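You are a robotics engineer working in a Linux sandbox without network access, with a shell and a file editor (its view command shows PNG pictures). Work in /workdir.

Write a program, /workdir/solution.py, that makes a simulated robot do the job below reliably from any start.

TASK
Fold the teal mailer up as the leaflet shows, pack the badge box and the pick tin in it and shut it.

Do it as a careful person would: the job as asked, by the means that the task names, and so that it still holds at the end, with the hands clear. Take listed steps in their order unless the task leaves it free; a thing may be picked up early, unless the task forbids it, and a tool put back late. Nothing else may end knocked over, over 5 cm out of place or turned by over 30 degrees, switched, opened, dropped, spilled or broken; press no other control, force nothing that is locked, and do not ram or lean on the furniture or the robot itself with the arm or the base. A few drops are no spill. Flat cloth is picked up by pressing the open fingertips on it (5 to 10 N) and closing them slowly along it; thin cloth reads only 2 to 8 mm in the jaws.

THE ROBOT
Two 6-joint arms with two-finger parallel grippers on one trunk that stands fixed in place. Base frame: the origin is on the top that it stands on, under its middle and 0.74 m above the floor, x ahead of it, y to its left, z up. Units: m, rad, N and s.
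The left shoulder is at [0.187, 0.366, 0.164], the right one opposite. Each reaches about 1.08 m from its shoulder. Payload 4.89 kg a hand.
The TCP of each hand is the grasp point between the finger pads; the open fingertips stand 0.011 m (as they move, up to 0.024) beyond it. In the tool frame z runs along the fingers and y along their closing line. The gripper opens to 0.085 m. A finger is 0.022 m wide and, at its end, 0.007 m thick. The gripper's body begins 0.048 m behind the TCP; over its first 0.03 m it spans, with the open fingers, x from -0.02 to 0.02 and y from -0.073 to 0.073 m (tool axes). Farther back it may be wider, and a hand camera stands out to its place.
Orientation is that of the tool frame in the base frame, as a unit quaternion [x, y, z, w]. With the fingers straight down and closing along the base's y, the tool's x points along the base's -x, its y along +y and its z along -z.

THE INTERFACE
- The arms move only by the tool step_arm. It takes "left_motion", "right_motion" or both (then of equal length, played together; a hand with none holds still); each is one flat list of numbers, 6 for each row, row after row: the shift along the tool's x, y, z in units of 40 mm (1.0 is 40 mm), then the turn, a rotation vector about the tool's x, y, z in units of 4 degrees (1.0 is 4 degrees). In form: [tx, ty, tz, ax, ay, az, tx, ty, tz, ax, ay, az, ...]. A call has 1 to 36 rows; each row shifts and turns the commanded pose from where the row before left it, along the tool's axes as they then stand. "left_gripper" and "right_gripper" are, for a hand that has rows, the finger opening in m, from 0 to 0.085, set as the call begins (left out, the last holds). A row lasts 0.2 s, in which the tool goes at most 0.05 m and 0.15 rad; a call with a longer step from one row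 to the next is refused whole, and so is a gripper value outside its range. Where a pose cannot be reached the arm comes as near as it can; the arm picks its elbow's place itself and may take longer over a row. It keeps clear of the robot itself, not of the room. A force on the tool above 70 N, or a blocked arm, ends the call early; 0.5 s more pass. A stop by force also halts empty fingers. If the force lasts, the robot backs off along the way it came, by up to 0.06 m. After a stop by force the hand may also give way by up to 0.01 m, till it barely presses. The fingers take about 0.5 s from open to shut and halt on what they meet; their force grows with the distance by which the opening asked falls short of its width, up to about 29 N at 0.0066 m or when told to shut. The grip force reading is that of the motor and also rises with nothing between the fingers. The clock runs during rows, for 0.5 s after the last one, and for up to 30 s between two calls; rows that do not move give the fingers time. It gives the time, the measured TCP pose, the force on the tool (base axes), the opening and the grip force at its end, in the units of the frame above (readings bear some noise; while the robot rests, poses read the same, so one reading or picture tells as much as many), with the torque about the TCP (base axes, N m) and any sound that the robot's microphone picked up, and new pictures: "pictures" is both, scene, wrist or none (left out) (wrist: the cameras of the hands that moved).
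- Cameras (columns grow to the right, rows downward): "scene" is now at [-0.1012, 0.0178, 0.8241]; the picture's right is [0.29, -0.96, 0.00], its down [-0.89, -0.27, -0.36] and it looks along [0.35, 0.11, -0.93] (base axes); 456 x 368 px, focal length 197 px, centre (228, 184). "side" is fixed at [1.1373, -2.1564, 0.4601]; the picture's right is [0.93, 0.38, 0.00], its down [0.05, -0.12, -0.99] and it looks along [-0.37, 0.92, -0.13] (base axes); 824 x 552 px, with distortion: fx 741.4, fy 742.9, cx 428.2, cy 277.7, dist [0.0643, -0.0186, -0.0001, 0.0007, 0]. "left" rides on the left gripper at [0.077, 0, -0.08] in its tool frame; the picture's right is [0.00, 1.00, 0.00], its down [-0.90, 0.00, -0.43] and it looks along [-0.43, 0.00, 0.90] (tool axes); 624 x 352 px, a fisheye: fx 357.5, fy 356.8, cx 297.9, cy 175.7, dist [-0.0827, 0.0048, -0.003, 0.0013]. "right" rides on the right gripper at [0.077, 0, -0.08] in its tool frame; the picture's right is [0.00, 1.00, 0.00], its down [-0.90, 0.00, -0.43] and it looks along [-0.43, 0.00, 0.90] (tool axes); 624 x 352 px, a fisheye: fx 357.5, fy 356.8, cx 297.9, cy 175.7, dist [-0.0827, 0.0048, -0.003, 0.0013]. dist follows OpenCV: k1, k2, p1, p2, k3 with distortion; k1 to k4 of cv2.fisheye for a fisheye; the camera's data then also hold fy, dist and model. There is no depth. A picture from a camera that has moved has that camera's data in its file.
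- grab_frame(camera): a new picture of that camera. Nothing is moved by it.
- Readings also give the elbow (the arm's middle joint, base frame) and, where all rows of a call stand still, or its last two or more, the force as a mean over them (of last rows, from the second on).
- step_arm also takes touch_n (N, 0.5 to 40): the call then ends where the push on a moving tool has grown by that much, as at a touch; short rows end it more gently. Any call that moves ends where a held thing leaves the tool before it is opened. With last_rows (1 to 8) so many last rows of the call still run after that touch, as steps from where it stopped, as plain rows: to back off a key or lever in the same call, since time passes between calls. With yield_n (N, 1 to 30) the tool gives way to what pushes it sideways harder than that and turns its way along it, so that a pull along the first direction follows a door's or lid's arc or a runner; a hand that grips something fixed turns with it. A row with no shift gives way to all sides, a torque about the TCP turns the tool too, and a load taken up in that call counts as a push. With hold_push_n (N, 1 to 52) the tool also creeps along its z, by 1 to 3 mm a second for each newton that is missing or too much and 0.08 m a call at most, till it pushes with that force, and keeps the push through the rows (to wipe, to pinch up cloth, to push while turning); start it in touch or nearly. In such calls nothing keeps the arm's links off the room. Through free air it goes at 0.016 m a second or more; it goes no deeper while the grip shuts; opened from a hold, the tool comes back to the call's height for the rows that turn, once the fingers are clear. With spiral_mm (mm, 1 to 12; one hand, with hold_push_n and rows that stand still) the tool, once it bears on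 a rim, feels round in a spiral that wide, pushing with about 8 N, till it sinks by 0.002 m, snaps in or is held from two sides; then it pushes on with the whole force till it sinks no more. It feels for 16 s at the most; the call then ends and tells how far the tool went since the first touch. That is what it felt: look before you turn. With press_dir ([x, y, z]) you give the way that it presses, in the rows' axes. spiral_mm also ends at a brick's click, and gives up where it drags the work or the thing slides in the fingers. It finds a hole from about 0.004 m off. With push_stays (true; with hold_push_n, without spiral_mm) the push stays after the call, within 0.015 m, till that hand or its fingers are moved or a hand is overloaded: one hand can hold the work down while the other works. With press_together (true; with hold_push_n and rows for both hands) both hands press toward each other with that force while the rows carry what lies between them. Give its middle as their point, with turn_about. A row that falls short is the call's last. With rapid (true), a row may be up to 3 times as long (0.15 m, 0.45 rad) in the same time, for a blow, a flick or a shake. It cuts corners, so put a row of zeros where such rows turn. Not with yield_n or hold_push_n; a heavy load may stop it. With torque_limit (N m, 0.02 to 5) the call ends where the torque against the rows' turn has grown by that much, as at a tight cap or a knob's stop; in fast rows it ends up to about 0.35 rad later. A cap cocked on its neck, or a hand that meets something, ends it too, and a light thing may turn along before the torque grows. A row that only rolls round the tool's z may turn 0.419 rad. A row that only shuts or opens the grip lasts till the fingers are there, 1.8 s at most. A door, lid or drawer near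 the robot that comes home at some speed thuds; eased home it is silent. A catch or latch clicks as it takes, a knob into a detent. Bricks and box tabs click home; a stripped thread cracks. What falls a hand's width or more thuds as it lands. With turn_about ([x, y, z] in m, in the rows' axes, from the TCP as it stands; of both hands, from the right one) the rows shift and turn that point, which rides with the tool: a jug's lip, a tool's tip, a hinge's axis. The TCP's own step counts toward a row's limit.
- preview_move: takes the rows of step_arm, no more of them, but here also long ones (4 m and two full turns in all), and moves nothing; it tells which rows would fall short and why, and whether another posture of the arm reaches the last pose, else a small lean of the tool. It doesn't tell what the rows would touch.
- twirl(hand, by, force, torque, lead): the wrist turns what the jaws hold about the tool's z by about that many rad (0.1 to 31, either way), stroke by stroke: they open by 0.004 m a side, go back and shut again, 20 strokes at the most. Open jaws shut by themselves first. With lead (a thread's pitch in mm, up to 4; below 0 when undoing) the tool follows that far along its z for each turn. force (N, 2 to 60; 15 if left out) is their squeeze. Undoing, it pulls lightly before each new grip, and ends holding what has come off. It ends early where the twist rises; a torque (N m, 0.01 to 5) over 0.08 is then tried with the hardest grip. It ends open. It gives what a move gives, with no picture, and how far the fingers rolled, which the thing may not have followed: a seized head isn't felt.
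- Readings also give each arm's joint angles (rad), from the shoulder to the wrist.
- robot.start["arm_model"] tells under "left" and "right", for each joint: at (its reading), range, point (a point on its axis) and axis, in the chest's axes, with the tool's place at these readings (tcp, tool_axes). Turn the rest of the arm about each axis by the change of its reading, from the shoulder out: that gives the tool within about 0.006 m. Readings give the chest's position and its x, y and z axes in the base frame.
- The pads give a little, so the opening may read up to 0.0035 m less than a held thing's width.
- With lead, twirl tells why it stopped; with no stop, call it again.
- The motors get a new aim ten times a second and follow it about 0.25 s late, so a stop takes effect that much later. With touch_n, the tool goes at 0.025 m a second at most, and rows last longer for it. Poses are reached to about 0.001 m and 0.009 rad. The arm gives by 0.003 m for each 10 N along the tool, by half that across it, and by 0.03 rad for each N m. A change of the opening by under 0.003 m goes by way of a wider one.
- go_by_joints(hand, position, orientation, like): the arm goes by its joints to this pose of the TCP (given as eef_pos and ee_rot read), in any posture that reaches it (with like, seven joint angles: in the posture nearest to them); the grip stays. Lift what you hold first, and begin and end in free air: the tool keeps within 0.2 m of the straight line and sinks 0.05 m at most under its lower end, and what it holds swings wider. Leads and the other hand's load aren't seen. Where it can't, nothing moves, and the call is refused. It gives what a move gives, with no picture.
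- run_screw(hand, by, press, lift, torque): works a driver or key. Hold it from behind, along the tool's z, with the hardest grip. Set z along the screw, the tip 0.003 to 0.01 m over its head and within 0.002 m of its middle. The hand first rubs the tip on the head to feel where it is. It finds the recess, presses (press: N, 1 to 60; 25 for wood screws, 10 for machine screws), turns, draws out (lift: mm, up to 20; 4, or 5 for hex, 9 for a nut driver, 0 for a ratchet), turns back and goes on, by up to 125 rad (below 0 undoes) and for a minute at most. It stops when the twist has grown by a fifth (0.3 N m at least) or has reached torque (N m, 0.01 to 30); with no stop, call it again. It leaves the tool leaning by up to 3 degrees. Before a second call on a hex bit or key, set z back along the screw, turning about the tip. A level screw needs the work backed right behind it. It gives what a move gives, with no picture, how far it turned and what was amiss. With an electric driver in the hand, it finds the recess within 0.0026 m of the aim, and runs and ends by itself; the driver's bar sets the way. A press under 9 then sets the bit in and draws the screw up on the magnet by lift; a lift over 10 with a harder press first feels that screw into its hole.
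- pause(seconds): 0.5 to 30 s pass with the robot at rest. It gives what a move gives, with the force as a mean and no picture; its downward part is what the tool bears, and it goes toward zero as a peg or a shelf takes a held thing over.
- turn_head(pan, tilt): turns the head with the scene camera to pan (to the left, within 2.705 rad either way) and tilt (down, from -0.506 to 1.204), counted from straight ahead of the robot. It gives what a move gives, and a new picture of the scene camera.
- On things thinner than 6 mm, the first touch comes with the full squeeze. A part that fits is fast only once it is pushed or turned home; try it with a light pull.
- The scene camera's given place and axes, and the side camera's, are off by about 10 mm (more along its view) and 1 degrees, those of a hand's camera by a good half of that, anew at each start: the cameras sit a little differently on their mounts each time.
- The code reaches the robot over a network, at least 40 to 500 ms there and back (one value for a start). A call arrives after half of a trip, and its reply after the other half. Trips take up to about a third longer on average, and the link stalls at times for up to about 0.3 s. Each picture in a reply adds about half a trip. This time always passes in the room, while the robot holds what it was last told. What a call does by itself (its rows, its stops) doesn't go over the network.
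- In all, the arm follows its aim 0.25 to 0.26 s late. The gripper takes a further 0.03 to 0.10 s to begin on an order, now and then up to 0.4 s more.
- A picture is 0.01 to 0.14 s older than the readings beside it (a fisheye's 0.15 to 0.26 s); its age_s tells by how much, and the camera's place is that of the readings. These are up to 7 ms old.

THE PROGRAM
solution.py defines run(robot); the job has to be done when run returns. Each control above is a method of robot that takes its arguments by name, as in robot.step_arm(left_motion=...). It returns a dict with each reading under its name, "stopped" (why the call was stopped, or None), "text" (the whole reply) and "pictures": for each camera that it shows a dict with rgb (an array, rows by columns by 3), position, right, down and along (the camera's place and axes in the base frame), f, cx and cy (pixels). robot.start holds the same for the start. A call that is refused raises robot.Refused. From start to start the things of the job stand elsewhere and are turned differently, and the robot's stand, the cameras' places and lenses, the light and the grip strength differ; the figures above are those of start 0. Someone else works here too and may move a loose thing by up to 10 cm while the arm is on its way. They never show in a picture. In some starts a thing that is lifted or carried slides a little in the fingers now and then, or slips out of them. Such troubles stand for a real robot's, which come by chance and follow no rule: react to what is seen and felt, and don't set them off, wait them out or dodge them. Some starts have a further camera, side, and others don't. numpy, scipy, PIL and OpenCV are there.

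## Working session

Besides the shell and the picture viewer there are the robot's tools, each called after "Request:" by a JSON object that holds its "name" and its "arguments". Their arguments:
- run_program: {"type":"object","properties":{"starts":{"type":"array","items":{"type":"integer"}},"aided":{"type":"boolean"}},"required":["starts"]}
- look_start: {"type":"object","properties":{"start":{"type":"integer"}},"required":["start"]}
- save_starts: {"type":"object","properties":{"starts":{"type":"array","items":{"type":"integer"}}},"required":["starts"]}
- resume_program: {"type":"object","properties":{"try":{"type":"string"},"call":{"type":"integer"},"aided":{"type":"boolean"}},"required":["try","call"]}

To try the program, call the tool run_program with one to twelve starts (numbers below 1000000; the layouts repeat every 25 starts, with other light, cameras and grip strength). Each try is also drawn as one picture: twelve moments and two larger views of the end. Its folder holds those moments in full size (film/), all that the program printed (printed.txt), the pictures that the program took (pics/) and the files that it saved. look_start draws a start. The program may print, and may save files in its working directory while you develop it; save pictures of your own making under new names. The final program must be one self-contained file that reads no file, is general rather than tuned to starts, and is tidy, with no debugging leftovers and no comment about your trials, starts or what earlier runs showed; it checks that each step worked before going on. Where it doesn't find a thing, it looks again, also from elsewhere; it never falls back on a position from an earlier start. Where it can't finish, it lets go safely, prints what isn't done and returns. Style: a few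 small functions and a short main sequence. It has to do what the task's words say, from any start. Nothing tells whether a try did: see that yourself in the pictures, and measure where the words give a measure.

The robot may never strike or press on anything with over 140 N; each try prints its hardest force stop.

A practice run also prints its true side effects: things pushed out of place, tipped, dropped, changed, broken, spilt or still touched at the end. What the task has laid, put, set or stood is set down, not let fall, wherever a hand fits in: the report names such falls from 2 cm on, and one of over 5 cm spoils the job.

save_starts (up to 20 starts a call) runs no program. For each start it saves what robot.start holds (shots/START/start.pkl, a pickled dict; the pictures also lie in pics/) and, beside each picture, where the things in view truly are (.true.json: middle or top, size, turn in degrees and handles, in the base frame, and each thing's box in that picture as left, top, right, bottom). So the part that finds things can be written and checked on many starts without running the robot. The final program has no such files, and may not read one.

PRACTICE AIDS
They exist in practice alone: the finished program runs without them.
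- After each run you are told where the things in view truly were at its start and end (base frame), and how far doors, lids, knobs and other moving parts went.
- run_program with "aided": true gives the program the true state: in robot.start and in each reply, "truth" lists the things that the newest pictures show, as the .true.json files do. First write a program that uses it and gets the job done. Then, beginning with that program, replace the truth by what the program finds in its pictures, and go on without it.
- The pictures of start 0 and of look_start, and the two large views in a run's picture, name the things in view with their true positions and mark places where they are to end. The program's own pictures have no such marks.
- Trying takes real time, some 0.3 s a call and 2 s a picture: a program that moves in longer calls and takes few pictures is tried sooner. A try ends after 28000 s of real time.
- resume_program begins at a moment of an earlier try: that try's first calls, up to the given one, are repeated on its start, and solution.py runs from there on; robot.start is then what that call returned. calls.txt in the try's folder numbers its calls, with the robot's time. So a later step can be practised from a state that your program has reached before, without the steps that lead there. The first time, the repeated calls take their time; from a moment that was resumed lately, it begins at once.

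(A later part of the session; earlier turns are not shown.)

```bash
cd /workdir && wc -l kin.py rig.py model.py moves.py eyes.py table.py plan.py job.py dev.py mock.py solution.py && cat solution.py && cat dev.py
```

```text
   53 kin.py
  280 rig.py
   79 model.py
  457 moves.py
  196 eyes.py
  117 table.py
  134 plan.py
  299 job.py
  122 dev.py
   69 mock.py
    2 solution.py
 1808 total
exec(open('/workdir/dev.py').read())
def run(robot): dev_run(robot)
exec(open('/workdir/lab.py').read())
import os,re,glob,traceback
TN={'front wall':'front','back wall':'back','lid':'lid','tuck flap':'tuck'}
for _w,_m in(('left','-'),('right','+')):
    for _a,_b in(('front ear','front ear'),('back ear','back ear'),('outer wall','outer'),('wall top','top'),('inner wall','inner'),('lid wing','wing')): TN[f'{_w} {_a}']=_b+_m
SH={n:{'front':'F','back':'B','front ear':'eF','back ear':'eB','outer':'o','top':'t','inner':'i','wing':'w'}.get(n.rstrip('+-'),n.rstrip('+-'))+n[len(n.rstrip('+-')):] for n in CREASES}
def angles(T):
    A={TN[t['name'][12:]]:t['now'] for t in T if 'moves' in t and t['name'][12:] in TN}; l=thing(T,'teal mailer lid'); f='back' not in A and l and fit_truth(T)
    if f: p=f.local(np.array(l['pivot'])); A['back']=float(np.degrees(np.arctan2(p[2]-1.5,p[1]-52.5)))
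    return A
def thing(T,n): return next((t for t in T if t['name']==n),None)
def fit_truth(T):
    A=[];B=[];ys=[]; PIV={'front':(0,-52.5),'back':(0,52.5),'outer-':(-83,0),'outer+':(83,0)}
    for t in {t['name']:t for t in T}.values():
        n=TN.get(t['name'][12:]) if 'moves' in t else None
        if t['name']=='teal mailer': A.append((0,0));B.append(t['centre'][:2]); ys.append((t['yaw'],0.7))
        elif n in PIV: A.append(PIV[n]);B.append(t['pivot'][:2])
        if n in('outer+','outer-'): ys.append((np.degrees(np.arctan2(t['axis'][1],t['axis'][0]))+(90 if n=='outer+' else -90),1.5))
    if not ys: return None
    A=np.array(A)/1000;B=np.array(B); a=A-A.mean(0); q=B-B.mean(0)
    if len(A)>2: ys.append((np.degrees(np.arctan2((a[:,0]*q[:,1]-a[:,1]*q[:,0]).sum(),(a*q).sum())),1.))
    yaw=np.degrees(np.angle(sum(w*np.exp(1j*np.radians(y)) for y,w in ys)))
    return Frame(*(B.mean(0)-turned(UP,yaw)[:2,:2]@A.mean(0)),yaw)
def ang(A): return ' '.join(f'{SH[k]}={A[k]:.0f}' for k in CREASES if abs(A.get(k,0))>2.5 and A[k]!=90)+''.join(f' L{mark(s)}' for s in(1,-1) if A.get('top'+mark(s))==90)
def errs(sh,T,tol=3):
    f=fit_truth(T); A=angles(T)
    if f is None: return ''
    return 'err'+fv(np.r_[f.local(sh.frame.origin)[:2],(sh.frame.yaw-f.yaw+180)%360-180],1)+''.join(f' {SH[k]}{sh.angles[k]:.0f}/{v:.0f}' for k,v in A.items() if abs(v-sh.angles[k])>(tol if k in loose(sh.angles) else 12))
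def pack_shape(s): return s and (xyy(s.frame),dict(s.angles))
def unpack_shape(p): return p and Shape(Frame(*p[0]),dict(p[1]))
def unpack_views(L): return [View(dict(v['pic'],rgb=cv2.imdecode(v['png'],1)),v['fix'],v['links'],v['radii']) for v in L]
_View=View
class View(_View):
    def __init__(s,picture,fix,links,radii): _View.__init__(s,picture,fix,links,radii); s.args=links,radii
class Spy:
    def __init__(s,r,n=0): s.r=r; s.n=n; s.truth=[]; s.log=open('log.txt','a',buffering=1); s.start=r.start; s.Refused=r.Refused; s.t=0
    def __getattr__(s,name):
        f=getattr(s.r,name)
        def g(**k):
            s.n+=1; r=f(**k); s.truth=r.get('truth') or []; s.t=r.get('time_s',s.t)
            m=re.search('heard:.*',r['text'])
            if m: print('   ',m.group(0)[:80],file=s.log); re.search('thud|crack',m.group(0)) and print('SOUND',m.group(0)[:60])
            if r.get('stopped') and 'as was asked' not in r['stopped']: print('    stopped:',r['stopped'][:150],file=s.log)
            return r
        return g
class D(Job):
    TRUTH=False; STOP=None; k=0; prev={}; line=''
    def say(s,*a): print(*a,file=s.robot.log)
    def note(s,*a): s.line+=' '+' '.join(map(str,a)); s.say(*a)
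    def flush(s): print(s.line.strip(),flush=True); s.line=''
    def view(s,hand):
        v=Job.view(s,hand); v.truth=s.robot.truth; v.hand=hand; s.recent.append(v); return v
    def dump(s,tag,views=None,**k):
        views=s.recent if views is None else views; s.k+=1
        pickle.dump(dict(views=[dict(pic={a:b for a,b in v.picture.items() if a!='rgb'},png=cv2.imencode('.png',v.picture['rgb'])[1],fix=v.fix.copy(),links=v.args[0],radii=v.args[1],hand=v.hand) for v in views],truth=sum((v.truth for v in views),[]),shape=pack_shape(s.shape),**k),open(f'v{s.robot.n:04d}_{s.k:02d}{tag}.pkl','wb')); s.recent=[]
    def survey(s):
        try: Job.survey(s)
        finally:
            T=sum((v.truth for v in s.recent),[]); n=len(s.recent); s.dump('survey')
            if s.table: s.note('survey',n,ff(s.shape.frame),errs(s.shape,T),'leaflet',s.table.leaflet and ff(s.table.leaflet),*[k[:5]+ff(f) for k,f in s.items.items()],'pan',*[fv(np.degrees(a.range[0])) for a in s.arms.values()])
    def calibrate(s):
        try: Job.calibrate(s)
        finally:
            V=s.recent[-8:]; s.note('| cal',len(s.recent),errs(s.shape,sum((v.truth for v in V),[])),fv([100*s.shape.agreement([v]).mean() for v in V])); s.say(fv(s.fix,2)); s.dump('calib'); s.flush()
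    def measure(s,views,guesses,changed):
        t=time.process_time(); ok=Job.measure(s,views,guesses,changed); T=sum((v.truth for v in views),[])
        s.note('->' if ok else 'NOFIT',f'{100*s.shape.agreement(views).mean():.0f}%',fv([s.shape.evidence(views,c) for c in changed]),errs(s.shape,T)); s.say(f'  fit {time.process_time()-t:.1f}s true',ang(angles(T)))
        s.dump('look',views[-2:],earlier=len(views)-2,guesses=[pack_shape(g) for g in guesses],changed=list(changed))
        if s.TRUTH and fit_truth(T):
            A=s.shape.angles|{k:float(v)+1e-3 for k,v in angles(T).items()}
            for d in(1,-1):
                if s.tabs[d]>=2 and A['outer'+mark(d)]>80: A|=square(d)
            s.shape=Shape(fit_truth(T),A); return True
        return ok
    def steady(s,views):
        ok=Job.steady(s,views); T=sum((v.truth for v in views),[]); s.dump('hover',views,ok=ok)
        if not ok: s.note('MOVED?',errs(s.shape,T))
        return ok or s.TRUTH
    def perform(s,move):
        c=move.cast(s.arms,s.shape.frame,s.table.clutter(s.items)); s.plan=c[2] or []
        s.note(c[1] and c[1][0]+f'{c[0]*1000:.0f}'); s.say('  plan',c[2] and move.plans.index(c[2]),move.holds and c[3] and (fv(c[3][0]),fv(c[3][1][:,0],1),fv(-c[3][1][:2,2],2))); Job.perform(s,move)
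    def play(s,h,st,frame):
        try: Job.play(s,h,st,frame)
        finally:
            r=s.last; T=s.robot.truth; A=angles(T); ch={k:v for k,v in A.items() if abs(v-s.prev.get(k,0))>1.9}; s.prev=s.prev|ch; p,R=s.pose(h); m=thing(T,'teal mailer')
            mv=np.r_[s.shape.frame.local(np.array(m['centre']))[:2],(m['yaw']-s.shape.frame.yaw+180)%360-180,m['tilt']] if m else np.zeros(4)
            s.say(' ',s.robot.n,s.plan.index(st) if st in s.plan else '-',h[0]+'!'*bool(r.get('stopped')),fv(frame.local(p+R[:,2]*reach(r[h+'_finger_gap']))),f"g{r[h+'_finger_gap']*1000:.0f}",'F'+fv(frame.R.T@s.force(h)),' '.join(f'{SH[k]}={v:.0f}' for k,v in sorted(ch.items())),'M'+fv(mv) if abs(mv).max()>1.5 else '')
    def recover(s,why):
        s.note(f'[{str(why)[:110]}]')
        import contextlib
        with contextlib.redirect_stdout(None): Job.recover(s,why)
    def carry(s,name,hand,pick,put,goal):
        s.plan=[]; s.note(name[:5],hand[0],ff(s.items[name]),'to','box' if goal is s.shape.frame else ff(goal)); Job.carry(s,name,hand,pick,put,goal)
    def pack(s,planner):
        s.recent=[]; views=s.recent
        try: Job.pack(s,planner)
        finally:
            s.dump('pack',views); s.note('packed',len(s.packed),*[n[:5]+fv(np.r_[s.shape.frame.local(np.array(t['centre'])),(t['yaw']-s.shape.frame.yaw+90)%180-90,t.get('tilt',0)]) for n in ITEMS if (t:=thing(sum((v.truth for v in views[::-1]),[]),n))])
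    def save(s):
        t=dict(s.table.__dict__); t['leaflet']=None
        pickle.dump(dict(table=t,fix=s.fix,shape=pack_shape(s.shape),items={k:xyy(f) for k,f in s.items.items()},range={h:a.range for h,a in s.arms.items()},model=s.model,**{k:getattr(s,k) for k in KEEP}),open(f'state{s.robot.n:04d}.pkl','wb'))
    def load(s,d):
        s.table=Table.__new__(Table); s.table.__dict__.update(d['table']); s.fix[:]=d['fix']; s.shape=unpack_shape(d['shape']); s.items={k:Frame(*v) for k,v in d['items'].items()}
        for h,a in s.arms.items(): a.range=d['range'][h]
        for k in KEEP: k in d and setattr(s,k,d[k])
    def advance(s):
        s.save(); n=s.robot.n; s.say('=== call',n); t=time.process_time(); s.recent=[]; step='?'
        if s.STOP and s.STOP(s): raise SystemExit
        try: step=Job.advance(s); return step
        finally: s.line=f"{n} {SH.get(step,step)}"+s.line+(' '+ff(s.shape.frame) if step=='slide' else ' '+ang({k:s.shape.angles[k] for k in RECIPES[step][1]}) if step in RECIPES else ''); s.say(f'  now {ff(s.shape.frame)} {ang(s.shape.angles)} t={s.robot.t:.0f} cpu={time.process_time()-t:.0f}'); s.flush()
KEEP=('packed','tabs','gap','aim','last','clicks','done','setbacks')
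def dev_run(robot,resume=None,**opts):
    t0=time.time(); d=None; n=0
    if resume: n=resume[1]; d=pickle.load(open(glob.glob(f'/workdir/runs/{resume[0]}/state{n:04d}.pkl')[0],'rb'))
    spy=Spy(robot,n)
    if d: spy.start=d['last']|{'arm_model':d['model']}
    j=D(spy); j.model=spy.start['arm_model']; j.recent=[]; j.__dict__.update(opts)
    if d: j.load(d); j.survey=j.calibrate=lambda:None
    try: j.run()
    except SystemExit: pass
    except Exception: j.flush(); print(traceback.format_exc()[-900:])
    j.line and j.flush(); print('real',round(time.time()-t0),'sim',round(spy.t),'calls',spy.n)
```

```bash
cd /workdir && cat kin.py rig.py
```

```text
import numpy as np
from scipy.spatial.transform import Rotation
UP = np.array([0.0, 0.0, 1.0])
def unit(v):
    v = np.asarray(v, float)
    return v / np.linalg.norm(v, axis=-1, keepdims=True)
def dot(a, b):
    return (a * b).sum(-1)
class Arm:
    def __init__(self, model, chest):
        p = np.array(model["point"]) + chest
        axis = np.array(model["axis"])
        self.base = p[0]
        self.flip = np.array([1.0, axis[0][2], 1.0])
        across = unit(axis[1]) * self.flip[1]
        flat = lambda v: np.linalg.norm(v - across * (v @ across))
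        self.upper, self.fore = flat(p[3] - p[1]), flat(p[4] - p[3])
        self.offset = (p[5] - p[0]) @ across
        self.link = (p[6] - p[5]) @ unit(axis[5]) * -self.flip[1]
        self.tool = (model["tcp"] + chest - p[5]) @ np.array(model["tool_axes"])[2]
        self.range = np.array(model["range"])[[0, 1, 3, 4, 5, 6]]
        self.widest_pan = np.abs(self.range[0]).min()
    def joints(self, p, R):
        x, z = R[..., 0] * self.flip, R[..., 2] * self.flip
        w = (p - self.base) * self.flip - self.tool * z
        with np.errstate(invalid="ignore"):
            pan = np.arctan2(w[..., 1], w[..., 0]) - np.arcsin(self.offset / np.hypot(w[..., 0], w[..., 1]))
            f = np.stack([np.cos(pan), np.sin(pan), 0 * pan], -1)
            n = np.cross(UP, f)
            u = unit(np.cross(z, n))
            a, b = dot(w - self.link * u, f), (w - self.link * u)[..., 2]
            elbow = np.arccos((a * a + b * b - self.upper ** 2 - self.fore ** 2) / (2 * self.upper * self.fore))
        lift = np.arctan2(a, b) - np.arctan2(self.fore * np.sin(elbow), self.upper + self.fore * np.cos(elbow))
        pitch = np.arctan2(-u[..., 2], dot(u, f))
        roll = np.arctan2(-dot(x, np.cross(z, u)), -dot(x, u))
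        return np.stack([pan, lift, elbow, lift + elbow - pitch, np.arccos(dot(z, n)), roll], -1)
    def chain(self, q):
        c = lambda a: np.cos(a)[..., None]
        s = lambda a: np.sin(a)[..., None]
        pan, lift, elbow, wrist, swing, roll = np.moveaxis(q, -1, 0)
        f = np.stack([np.cos(pan), np.sin(pan), 0 * pan], -1)
        n = np.cross(UP, f)
        pitch = lift + elbow - wrist
        u = f * c(pitch) - UP * s(pitch)
        z = -(f * s(pitch) + UP * c(pitch)) * s(swing) + n * c(swing)
        x = -u * c(roll) - np.cross(z, u) * s(roll)
        e = self.upper * (f * s(lift) + UP * c(lift))
        w1 = e + self.fore * (f * s(lift + elbow) + UP * c(lift + elbow))
        w2 = w1 + self.offset * n
        w3 = w2 + self.link * u
        pts = np.stack([0 * n, self.offset * n, e + self.offset * n, e, w1, w2, w3, w3 + self.tool * z], -2)
        x, z = x * self.flip, z * self.flip
        return self.base + pts * self.flip, np.stack([x, np.cross(z, x), z], -1)
HANDS = ("left", "right")
LINK_RADII = np.array([70, 65, 58, 63, 48, 51, 51, 45, 40, 20, 12, 12, 25]) / 1000
BERTHS = LINK_RADII + np.array([18, 32, 22, 12, 13, 11, 6, 0, 2, 0, 0, 0, -3]) / 1000
BULKY = [4, 5, 6, 7, 8, 12]
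POST = np.array([[[0, 0, 0], [0, 0, 0.22]], [[0, 0, 0.22], [-0.1, 0, 0.8]],
                 [[0, 0, 0.08], [0.05, 0, 0.08]], [[-0.1, 0, 0.78], [-0.1, 0, 0.84]]], float)
POST_RADII = np.array([0.045, 0.032, 0.032, 0.11])
JOINT_PACE = np.array([3.0, 3.0, 2.5, 1.5, 1.2, 1.0])
JOINT_SPREAD = np.array([0.4, 0.25, 0.3, 0.4, 0.2, 0.6])
GIVE, OPEN = 0.0003, 0.085
WAITING_PANS = np.radians([-70, -140, -25, 5])


class Stuck(Exception):
    """A step cannot be carried out as planned."""


def opposite(hand):
    return HANDS[hand == "left"]


def reach(gap):
    """How far the fingertips stand beyond the TCP at an opening."""
    return np.sqrt(0.0575 ** 2 - (gap / 2 - 0.0055) ** 2) - 0.033


def hand_capsules(p, R, gap):
    """End points of the capsules that enclose the gripper's body, knuckles, fingers and camera."""
    shut = np.array([[(0, 0, -160), (0, 0, -90)], [(0, -43, -68), (0, 43, -68)], [(0, -2, 5), (0, -43, -60)],
                     [(0, 2, 5), (0, 43, -60)], [(30, 0, -120), (80, 0, -95)]]) / 1000
    spread = np.multiply.outer([[0, 0], [-0.14, 0.14], [-0.5, -0.14], [0.5, 0.14], [0, 0]], (0, 1, 0))
    return p[..., None, None, :] + np.einsum("...ij,...cej->...cei", R, shut + np.multiply.outer(gap, spread))


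def capsules(arm, q, gap):
    """End points of the capsules that enclose an arm, from its column to its hand camera."""
    P, R = arm.chain(q)
    hand = hand_capsules(P[..., 7, :], R, gap)
    line = np.concatenate([P[..., :1, :] * [1, 1, 0], P[..., :7, :], hand[..., 0, :1, :]], -2)
    return np.concatenate([np.stack([line[..., :-1, :], line[..., 1:, :]], -2), hand], -3)


def clear_of(links, radii, points):
    """Least distance between a set of capsules and a cloud of points."""
    ends = np.nan_to_num(links).reshape(-1, 3)
    points = points[((points > ends.min(0) - 0.11) & (points < ends.max(0) + 0.11)).all(1)]
    if not len(points):
        return np.ones(links.shape[:-3])
    a, d = links[..., 0, :], links[..., 1, :] - links[..., 0, :]
    along, dd = d @ points.T - dot(d, a)[..., None], dot(d, d)[..., None]
    t = np.clip(along / dd, 0, 1)
    square = dot(points, points) - 2 * a @ points.T + dot(a, a)[..., None] - 2 * t * along + t * t * dd
    return (np.sqrt(np.abs(square.min(-1))) - radii).min(-1)


def apart(a, radii_a, b, radii_b):
    """Least distance between two sets of capsules."""
    p, q = a[..., :, None, 0, :], b[..., None, :, 0, :]
    d, e, r = a[..., :, None, 1, :] - p, b[..., None, :, 1, :] - q, p - q
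    dd, ee, de, dr, er = dot(d, d), dot(e, e) + 1e-12, dot(d, e), dot(d, r), dot(e, r)
    s = np.clip((de * er - ee * dr) / (dd * ee - de * de + 1e-12), 0, 1)
    t = np.clip((de * s + er) / ee, 0, 1)
    s = np.clip((de * t - dr) / dd, 0, 1)
    between = np.linalg.norm(r + s[..., None] * d - t[..., None] * e, axis=-1)
    return (between - radii_a[:, None] - radii_b).min((-2, -1))


def berth(a, b):
    """Room between two arms beyond what the robot itself keeps."""
    return apart(a[..., 2:, :, :], BERTHS[2:], b, BERTHS)


def waiting(arm):
    """Postures in which an arm is drawn up out of the way."""
    pans = np.clip(WAITING_PANS, arm.range[0, 0] + 0.1, arm.range[0, 1] - 0.1)
    return np.array([[pan, *np.radians([-12, 75, 63, 90, 0])] for pan in dict.fromkeys(pans)])


def posed(arm, q):
    points, R = arm.chain(q)
    return points[-1], R


def idle(arm, links):
    """The first waiting pose that leaves another arm's postures enough room, and that room."""
    q = waiting(arm)
    room = berth(links[None], capsules(arm, q, OPEN)[:, None]).min(1)
    best = np.minimum(room, 0.04).argmax()
    return room[best], posed(arm, q[best])


def freedom(arm, q, links):
    """Room left to the joint limits, the head post and the arm's own lower links, in metres."""
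    limits = (np.minimum(q - arm.range[:, 0], arm.range[:, 1] - q).min(-1) - 0.04) * 0.2
    bent = (np.sin(q[..., 4]) - 0.3) * 0.2
    post = apart(links[..., 2:, :, :], LINK_RADII[2:], POST, POST_RADII)
    own = apart(links[..., 6:, :, :], BERTHS[6:], links[..., :3, :, :], BERTHS[:3])
    return np.nan_to_num(np.min([limits, bent, post, own], 0), nan=-1.0)


class Rig:
    """Both arms: keeps the commanded poses, plans free moves and sends rows."""

    def __init__(self, robot):
        self.robot, self.last = robot, robot.start
        model, chest = robot.start["arm_model"], np.array(robot.start["chest position"])
        self.arms = {h: Arm(model[h], chest) for h in HANDS}
        self.gap = {h: min(max(robot.start[h + "_finger_gap"], 0.0), OPEN) for h in HANDS}
        self.aim = {h: self.pose(h) for h in HANDS}
        self.things, self.laden, self.clicks = np.zeros((0, 3)), None, 0
        self.random = np.random.default_rng(0)

    def pose(self, hand):
        return np.array(self.last[hand + "_eef_pos"]), Rotation.from_quat(self.last[hand + "_ee_rot"]).as_matrix()

    def force(self, hand):
        return np.array(self.last[hand + "_force"])

    def links(self, hand):
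        arm = self.arms[hand]
        return capsules(arm, arm.joints(*self.aim[hand]), self.gap[hand])

    def drawn_up(self, hand):
        return capsules(self.arms[hand], waiting(self.arms[hand])[0], OPEN)

    def pause(self, seconds):
        self.last = self.robot.pause(seconds=seconds)

    def fence(self, points):
        """Limit the arms' pan so that their shoulders do not swing into tall things."""
        for hand, arm in self.arms.items():
            q = np.tile(arm.joints(*self.aim[hand]), (701, 1))
            q[:, 0] += np.arange(-350, 351) * 0.015
            room = clear_of(capsules(arm, q, 0)[:, 1:2], LINK_RADII[1:2], points)
            free, _ = ndimage.label((room >= min(0.002, room[350] - 0.002)) & (abs(q[:, 0]) < arm.widest_pan))
            arm.range[0] = np.clip(q[free == free[350], 0][[0, -1]] + [-0.08, 0.08], -arm.widest_pan, arm.widest_pan)

    def rows(self, hand, way, step, turn):
        p, R = self.aim[hand]
        rows = []
        for q, Q in way:
            twist = Rotation.from_matrix(R.T @ Q).as_rotvec()
            n = max(1, int(np.ceil(max(np.linalg.norm(q - p) / step, np.linalg.norm(twist) / turn))))
            shift, spin = (q - p) / n, Rotation.from_rotvec(twist / n).as_matrix()
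            for _ in range(n):
                row = np.r_[R.T @ shift / 0.04, twist / n / np.radians(4)]
                p, R = p + shift, R @ spin
                rows.append((row, (p, R)))
        return rows

    def follow(self, hand, way, gap=None, step=0.045, turn=0.14, **options):
        """Lead the TCP through poses. Returns why it was stopped, or None."""
        if gap is not None:
            self.gap[hand] = float(gap)
        rows = self.rows(hand, way, step, turn)
        for i in range(0, len(rows), 36):
            part = rows[i:i + 36]
            motion = {hand + "_motion": [float(v) for row, _ in part for v in row], hand + "_gripper": self.gap[hand]}
            self.last = self.robot.step_arm(**motion, **options)
            self.clicks += self.last["text"].partition("heard:")[2].partition("\n")[0].count("click")
            self.aim[hand] = part[-1][1]
            missed = np.linalg.norm(self.pose(hand)[0] - GIVE * self.force(hand) - self.aim[hand][0]) > 0.02
            if "hold_push_n" in options:
                p, R = self.pose(hand)
                self.aim[hand], missed = (p - GIVE * self.force(hand), R), False
            if self.last["stopped"] or missed:
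                self.aim[hand] = self.pose(hand)
                return self.last["stopped"] or "fell short"
        return None

    def wait(self, hand, rows=2, gap=None, **options):
        return self.follow(hand, [self.aim[hand]] * rows, gap, **options)

    def settle(self, hand, within=0.0008):
        """In free air, take out the difference between the commanded and the measured pose."""
        goal = self.aim[hand]
        for _ in range(2):
            p, R = self.pose(hand)
            if np.linalg.norm(p - goal[0]) < within and np.abs(R - goal[1]).max() < 0.012:
                return
            self.aim[hand] = p, R
            self.follow(hand, [goal])

    def room(self, hand, q, gap, others):
        """Room around the arm, in metres, for each posture in q."""
        arm = self.arms[hand]
        links = capsules(arm, q, gap)
        room = np.minimum(freedom(arm, q, links), berth(links, others))
        room = np.minimum(room, (links[:, 4:, :, 2].min(-1) - LINK_RADII[4:]).min(-1))
        room = np.minimum(room, clear_of(links[:, 2:], LINK_RADII[2:] + 0.005, self.things))
        if hand == self.laden:
            tips = links[:, 10:12, 0]
            room = np.minimum(room, clear_of((0.6 * tips + 0.4 * tips[:, ::-1])[:, None], 0.045, self.things))
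        return np.nan_to_num(room, nan=-1.0)

    def route(self, hand, poses, gap, others):
        """Postures of a clear way between two poses, found by growing a tree of ways from each; or None."""
        arm = self.arms[hand]
        ends = np.array([arm.joints(*pose) for pose in poses])
        tight = self.room(hand, ends, gap, others)
        if not np.isfinite(ends).all() or tight[1] < -0.012:
            return None
        length = lambda a, b: np.linalg.norm((b - a) * JOINT_PACE, axis=-1)
        line = lambda a, b: np.linspace(a, b, int(length(a, b) / 0.07) + 2)[1:]

        def clear(a, b):
            q = line(a, b)
            need = np.minimum(0.02, (tight + 0.02 * length(q[:, None], ends)).min(1) - 0.003)
            return all((self.room(hand, q[i::6], gap, others) >= need[i::6]).all() for i in range(min(6, len(q))))

        trees, lifts = [[[q]] for q in ends], (0, 0.05, 0.11, 0.2)
        for i in range(500):
            side, (p, R) = i % 2, poses[i % 2]
            if i < 2 * len(lifts):
                way, q = trees[side][0], arm.joints(p + UP * lifts[i // 2], R)
            else:
                way = trees[side][self.random.integers(len(trees[side]))]
                pull = (ends[1 - side] - way[-1]) * self.random.uniform(0, 0.5)
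                q = way[-1] + self.random.uniform(0.1, 1) * (pull + self.random.normal(0, 1, 6) * JOINT_SPREAD)
            if not np.isfinite(q).all() or not clear(way[-1], q):
                continue
            trees[side].append(way + [q])
            rest = min(trees[1 - side], key=lambda other: length(other[-1], q))
            if clear(q, rest[-1]):
                corners, out = (way + [q] + rest[::-1])[::1 - 2 * side], []
                while len(corners) > 1:
                    skip = next((k for k in range(len(corners) - 1, 1, -1) if clear(corners[0], corners[k])), 1)
                    out.append(line(corners[0], corners[skip]))
                    corners = corners[skip:]
                return np.vstack(out)
        return None

    def sequence(self, stops, at, seen):
        """Moves of one arm at a time that bring both to their last stop, by way of the others if need be."""
        if all(at[hand] == len(stops[hand]) - 1 for hand in HANDS):
            return []
        for back, (hand, other) in itertools.product(range(1, 5), (HANDS, HANDS[::-1])):
            then = at | {hand: len(stops[hand]) - back}
            if then[hand] <= at[hand] or then in seen:
                continue
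            (start, gap), (goal, new_gap) = stops[hand][at[hand]], stops[hand][then[hand]]
            pose, other_gap = stops[other][at[other]]
            others = capsules(self.arms[other], self.arms[other].joints(*pose), other_gap)
            q = self.route(hand, (start, goal), min(gap, new_gap), others)
            if q is not None:
                seen.append(then)
                rest = self.sequence(stops, then, seen)
                if rest is not None:
                    return [(hand, q, goal, new_gap)] + rest
        return None

    def travel(self, hand, postures, goal, gap):
        P, R = self.arms[hand].chain(postures)
        way, (p, Q) = [], self.aim[hand]
        for i in range(len(P) - 1):
            if np.linalg.norm(P[i + 1, -1] - p) > 0.045 or np.trace(Q.T @ R[i + 1]) < 1 + 2 * np.cos(0.14):
                p, Q = P[i, -1], R[i]
                way.append((p, Q))
        why = self.follow(hand, way + [goal], min(gap, self.gap[hand]))
        return why or gap > self.gap[hand] and self.wait(hand, 1, gap)

    def arrange(self, goals):
        """Bring the hands through free air to their goals, each a pose and an opening; one with none waits aside."""
        for hand, other in (HANDS, HANDS[::-1]):
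            if hand not in goals:
                arm, (pose, gap) = self.arms[other], goals[other]
                goals = goals | {hand: (idle(self.arms[hand], capsules(arm, arm.joints(*pose)[None], gap))[1], self.gap[hand])}
        for _ in range(3):
            stops = {}
            for hand, arm in self.arms.items():
                now, goal = (self.aim[hand], self.gap[hand]), goals[hand]
                there = np.allclose(np.vstack(now[0]), np.vstack(goal[0])) and now[1] == goal[1]
                aside = [(posed(arm, q), now[1]) for q in waiting(arm)[::-1] if q[0] > -2]
                stops[hand] = [now] if there else [now, *aside, goal]
            moves = self.sequence(stops, dict.fromkeys(HANDS, 0), [])
            if moves is not None and not any(self.travel(*move) for move in moves):
                return
            if self.last["stopped"] and self.laden:
                break
        raise Stuck("the arms did not get to their places")
```

```bash
cd /workdir && cat plan.py
```

```text
def recipes():
    """For each step, the moves that can do it and the angles that it should leave the creases at."""
    either = lambda move: [partial(move, side=side) for side in (1, -1)]
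    book = {"tuck": ([tuck_move], {"tuck": 42}),
            "back": ([back_move], {"back": 87, "lid": 1, "tuck": 12, "back ear+": -11, "back ear-": -11}),
            "front": (either(front_move), {"front": 87, "front ear+": -11, "front ear-": -11}),
            "pack": ([partial(place_move, width=50, tilt=0, floor=3)], {}),
            "bend": (either(bend_move), {"tuck": 60}),
            "shut": (either(shut_move), {"lid": 92, "tuck": 87}),
            "press": ([press_move], {"lid": 92, "tuck": 87})}
    for side in (1, -1):
        for wall in ("front", "back"):
            ear = f"{wall} ear{mark(side)}"
            book[ear] = [partial(ear_move, wall=wall, side=side)], {ear: 86}
        book["wall" + mark(side)] = [partial(wall_move, side=side)], square(side) | {"front": 85, "back": 85}
        book["wing" + mark(side)] = [partial(wing_move, side=side)], {"wing" + mark(side): 97}
    return book


RECIPES = recipes()


def pending(angles, unpacked):
    """The steps that may come next, in the leaflet's order."""
    over = angles["back"] + angles["lid"]
    under = lambda least, *names: [name for name in names if angles[name] < least]
    ears = [f"{wall} ear{m}" for wall in ("back", "front") for m in "+-" if angles["outer" + m] < 40]
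    return (under(28, "back") and under(25, "tuck") or under(58, "back") or under(58, "front") or under(74, *ears)
            or ["wall" + mark(side) for side in (1, -1) if not locked(angles, side)]
            or ["pack"] * bool(unpacked)
            or over < 155 and (under(88, "wing+", "wing-") or ["bend"] * (angles["tuck"] < 42) or ["shut"])
            or ["press"] * (over < 176))


class Planner:
    """Finds where the mailer has to lie for the next steps, and how to get it there."""

    def __init__(self, arms, table, items, frame, angles):
        self.arms, self.table, self.items, self.frame, self.angles = arms, table, items, frame, angles
        self.clutter, self.points, self.moves = table.clutter(items), surface(angles), {}
        taken = np.any([np.linalg.norm((GRID - arm.base)[..., :2], axis=-1) < 0.075 for arm in arms.values()], 0)
        taken[cells(self.clutter)] = True
        self.space = ndimage.distance_transform_edt(~taken) * CELL
        self.flat = angles["back"] < 28
        self.footing = [(x, y, 0) for x in (-80, 80) for y in (-50, 50)]
        raised = surface(angles | {"back": 80} if self.flat else angles)
        self.high = raised[raised[:, 2] > 90]

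    def leeway(self, frame, lift=0.0):
        """Room around the mailer at a place; flat card passes under the head post unless it is to be lifted."""
        points = np.maximum(frame.point(self.points), [-9, -9, lift])
        post = clear_of(POST, POST_RADII, points[points[:, 2] > 0.008])
        held = [(-137, -20, 0), (137, -20, 0), (0, 150, 0)] * (self.angles["front"] < 58 and lift > 0)
        inset = self.table.inset[cells(frame.point(self.footing + held))].min()
        high = frame.point(self.high[:None if lift or not self.flat else 0])
        swing = [np.linalg.norm(high - arm.base, axis=1).min(initial=1) - arm.offset - 0.06 for arm in self.arms.values()]
        return min(self.space[cells(points)].min() - 0.015, post + 0.005, inset - 0.02, *swing)

    def prospects(self, frame, need):
        """The steps that could follow one another with the mailer at a place, each with its move and room."""
        angles, done, tried = self.angles, {}, set()
        while self.leeway(frame, 0.06) >= need - 0.008:
            steps = [step for step in pending(angles, self.items and "pack" not in done) if step not in tried]
            if not steps:
                break
            makers, gives = RECIPES[steps[0]]
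            key = steps[0], frozenset(done)
            self.moves[key] = self.moves.get(key) or [make(angles) for make in makers]
            tried.add(steps[0])
            for move in self.moves[key]:
                room = move.cast(self.arms, frame, self.clutter)[0]
                if room > need:
                    angles, done[steps[0]] = angles | gives, (move, room)
                    tried = {step for step in tried if not step.startswith("wall")}
                    break
        return done if angles["front"] >= 58 or not self.flat else {}

    def trip(self, goal):
        """A move that takes the mailer to a place, or None."""
        turn, least = (goal.yaw - self.frame.yaw + 180) % 360 - 180, min(0, self.leeway(self.frame) - 0.002)
        for path in (between(self.frame, goal, by) for by in (turn, turn - 360 * np.sign(turn))):
            if min(self.leeway(place) for place in path) >= least:
                move = slide_move(self.frame, path) if self.flat else shift_move(self.frame, path, self.angles)
                if move.cast(self.arms, self.frame, self.clutter)[0] > 0.003:
                    return move
        return None

    def relocation(self, random):
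        """A move that takes the mailer to where the work can go on furthest, and that place."""
        here, worth = np.r_[self.frame.origin[:2], self.frame.yaw], {}

        def weigh(place):
            steps, way = self.prospects(Frame(*place), 0.005), (place - here) / [0.1, 0.1, 60]
            if steps and np.linalg.norm(way) > 0.2:
                rooms = [min(room, 0.02) for _, room in steps.values()] + [min(self.leeway(Frame(*place), 0.06), 0.02)]
                worth[tuple(place)] = len(steps) + 15 * sum(rooms) - 0.3 * np.linalg.norm(way)

        for spread in (0.6, 1, 1.5, 2):
            places = here + random.uniform(-1, 1, (6000, 3)) * np.minimum(spread * np.array([0.14, 0.14, 120]), 180)
            for place in itertools.islice((p for p in places if self.leeway(Frame(*p), 0.06) > 0), 160):
                weigh(place)
            for size in np.repeat([1, 0.6, 0.3], 20) if worth else []:
                best = sorted(worth, key=worth.get)[-3:]
                weigh(best[random.integers(len(best))] + size * random.normal(0, [0.025, 0.025, 10]))
            for place in sorted(worth, key=worth.get, reverse=True)[:60]:
                move = self.trip(Frame(*place))
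                if move:
                    return move, Frame(*place)
                del worth[place]
        raise Stuck("there is no place for the mailer where the arms can work on it")

    def transfer(self, name, floor, random):
        """A hand and its moves to take an item into the box, or first to a spot from which that can be done."""
        (length, width, _), place = ITEMS[name], self.items[name]
        clutter = self.table.clutter({other: frame for other, frame in self.items.items() if other != name})
        things = np.vstack([clutter, self.frame.point(self.points)])
        room = lambda move, frame, hand: move.cast(self.arms, frame, clutter if move is into else things, [hand])[0]
        upright, into = pick_move(width, 0), place_move(self.angles, width, 0, floor)
        packers = [hand for hand in HANDS if room(into, self.frame, hand) > 0]
        for hand in packers:
            if room(upright, place, hand) > 0.003:
                return hand, upright, into, self.frame
        spots = GRID[(self.space > 0.08) & (self.table.inset > 0.08)]
        spots = [Frame(*p[:2], random.uniform(0, 180)) for p in random.choice(spots, 400)]
        spots = [spot for spot in spots if np.linalg.norm(things - spot.origin, axis=1).min() > 0.09]
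        spots.sort(key=lambda spot: np.linalg.norm(spot.origin - place.origin))
        grips, tilts = [(width, X)] + [(length, Y)] * (length < 78), (0, 20, -20, 35, -35, 50, -50)
        for need, (span, along), tilt, hand in itertools.product((0.012, 0.005, 0), grips, tilts, HANDS):
            pick, put = pick_move(span, tilt, along), place_move({}, span, tilt, 0)
            for spot in spots if room(pick, place, hand) > need else ():
                laid = Frame(*spot.origin[:2], spot.yaw + 90 * along[1])
                if room(put, spot, hand) > 0.01 and any(room(upright, laid, packer) > 0.015 for packer in packers):
                    return hand, pick, put, spot
        raise Stuck(f"no hand can bring the {name} to the box")
```

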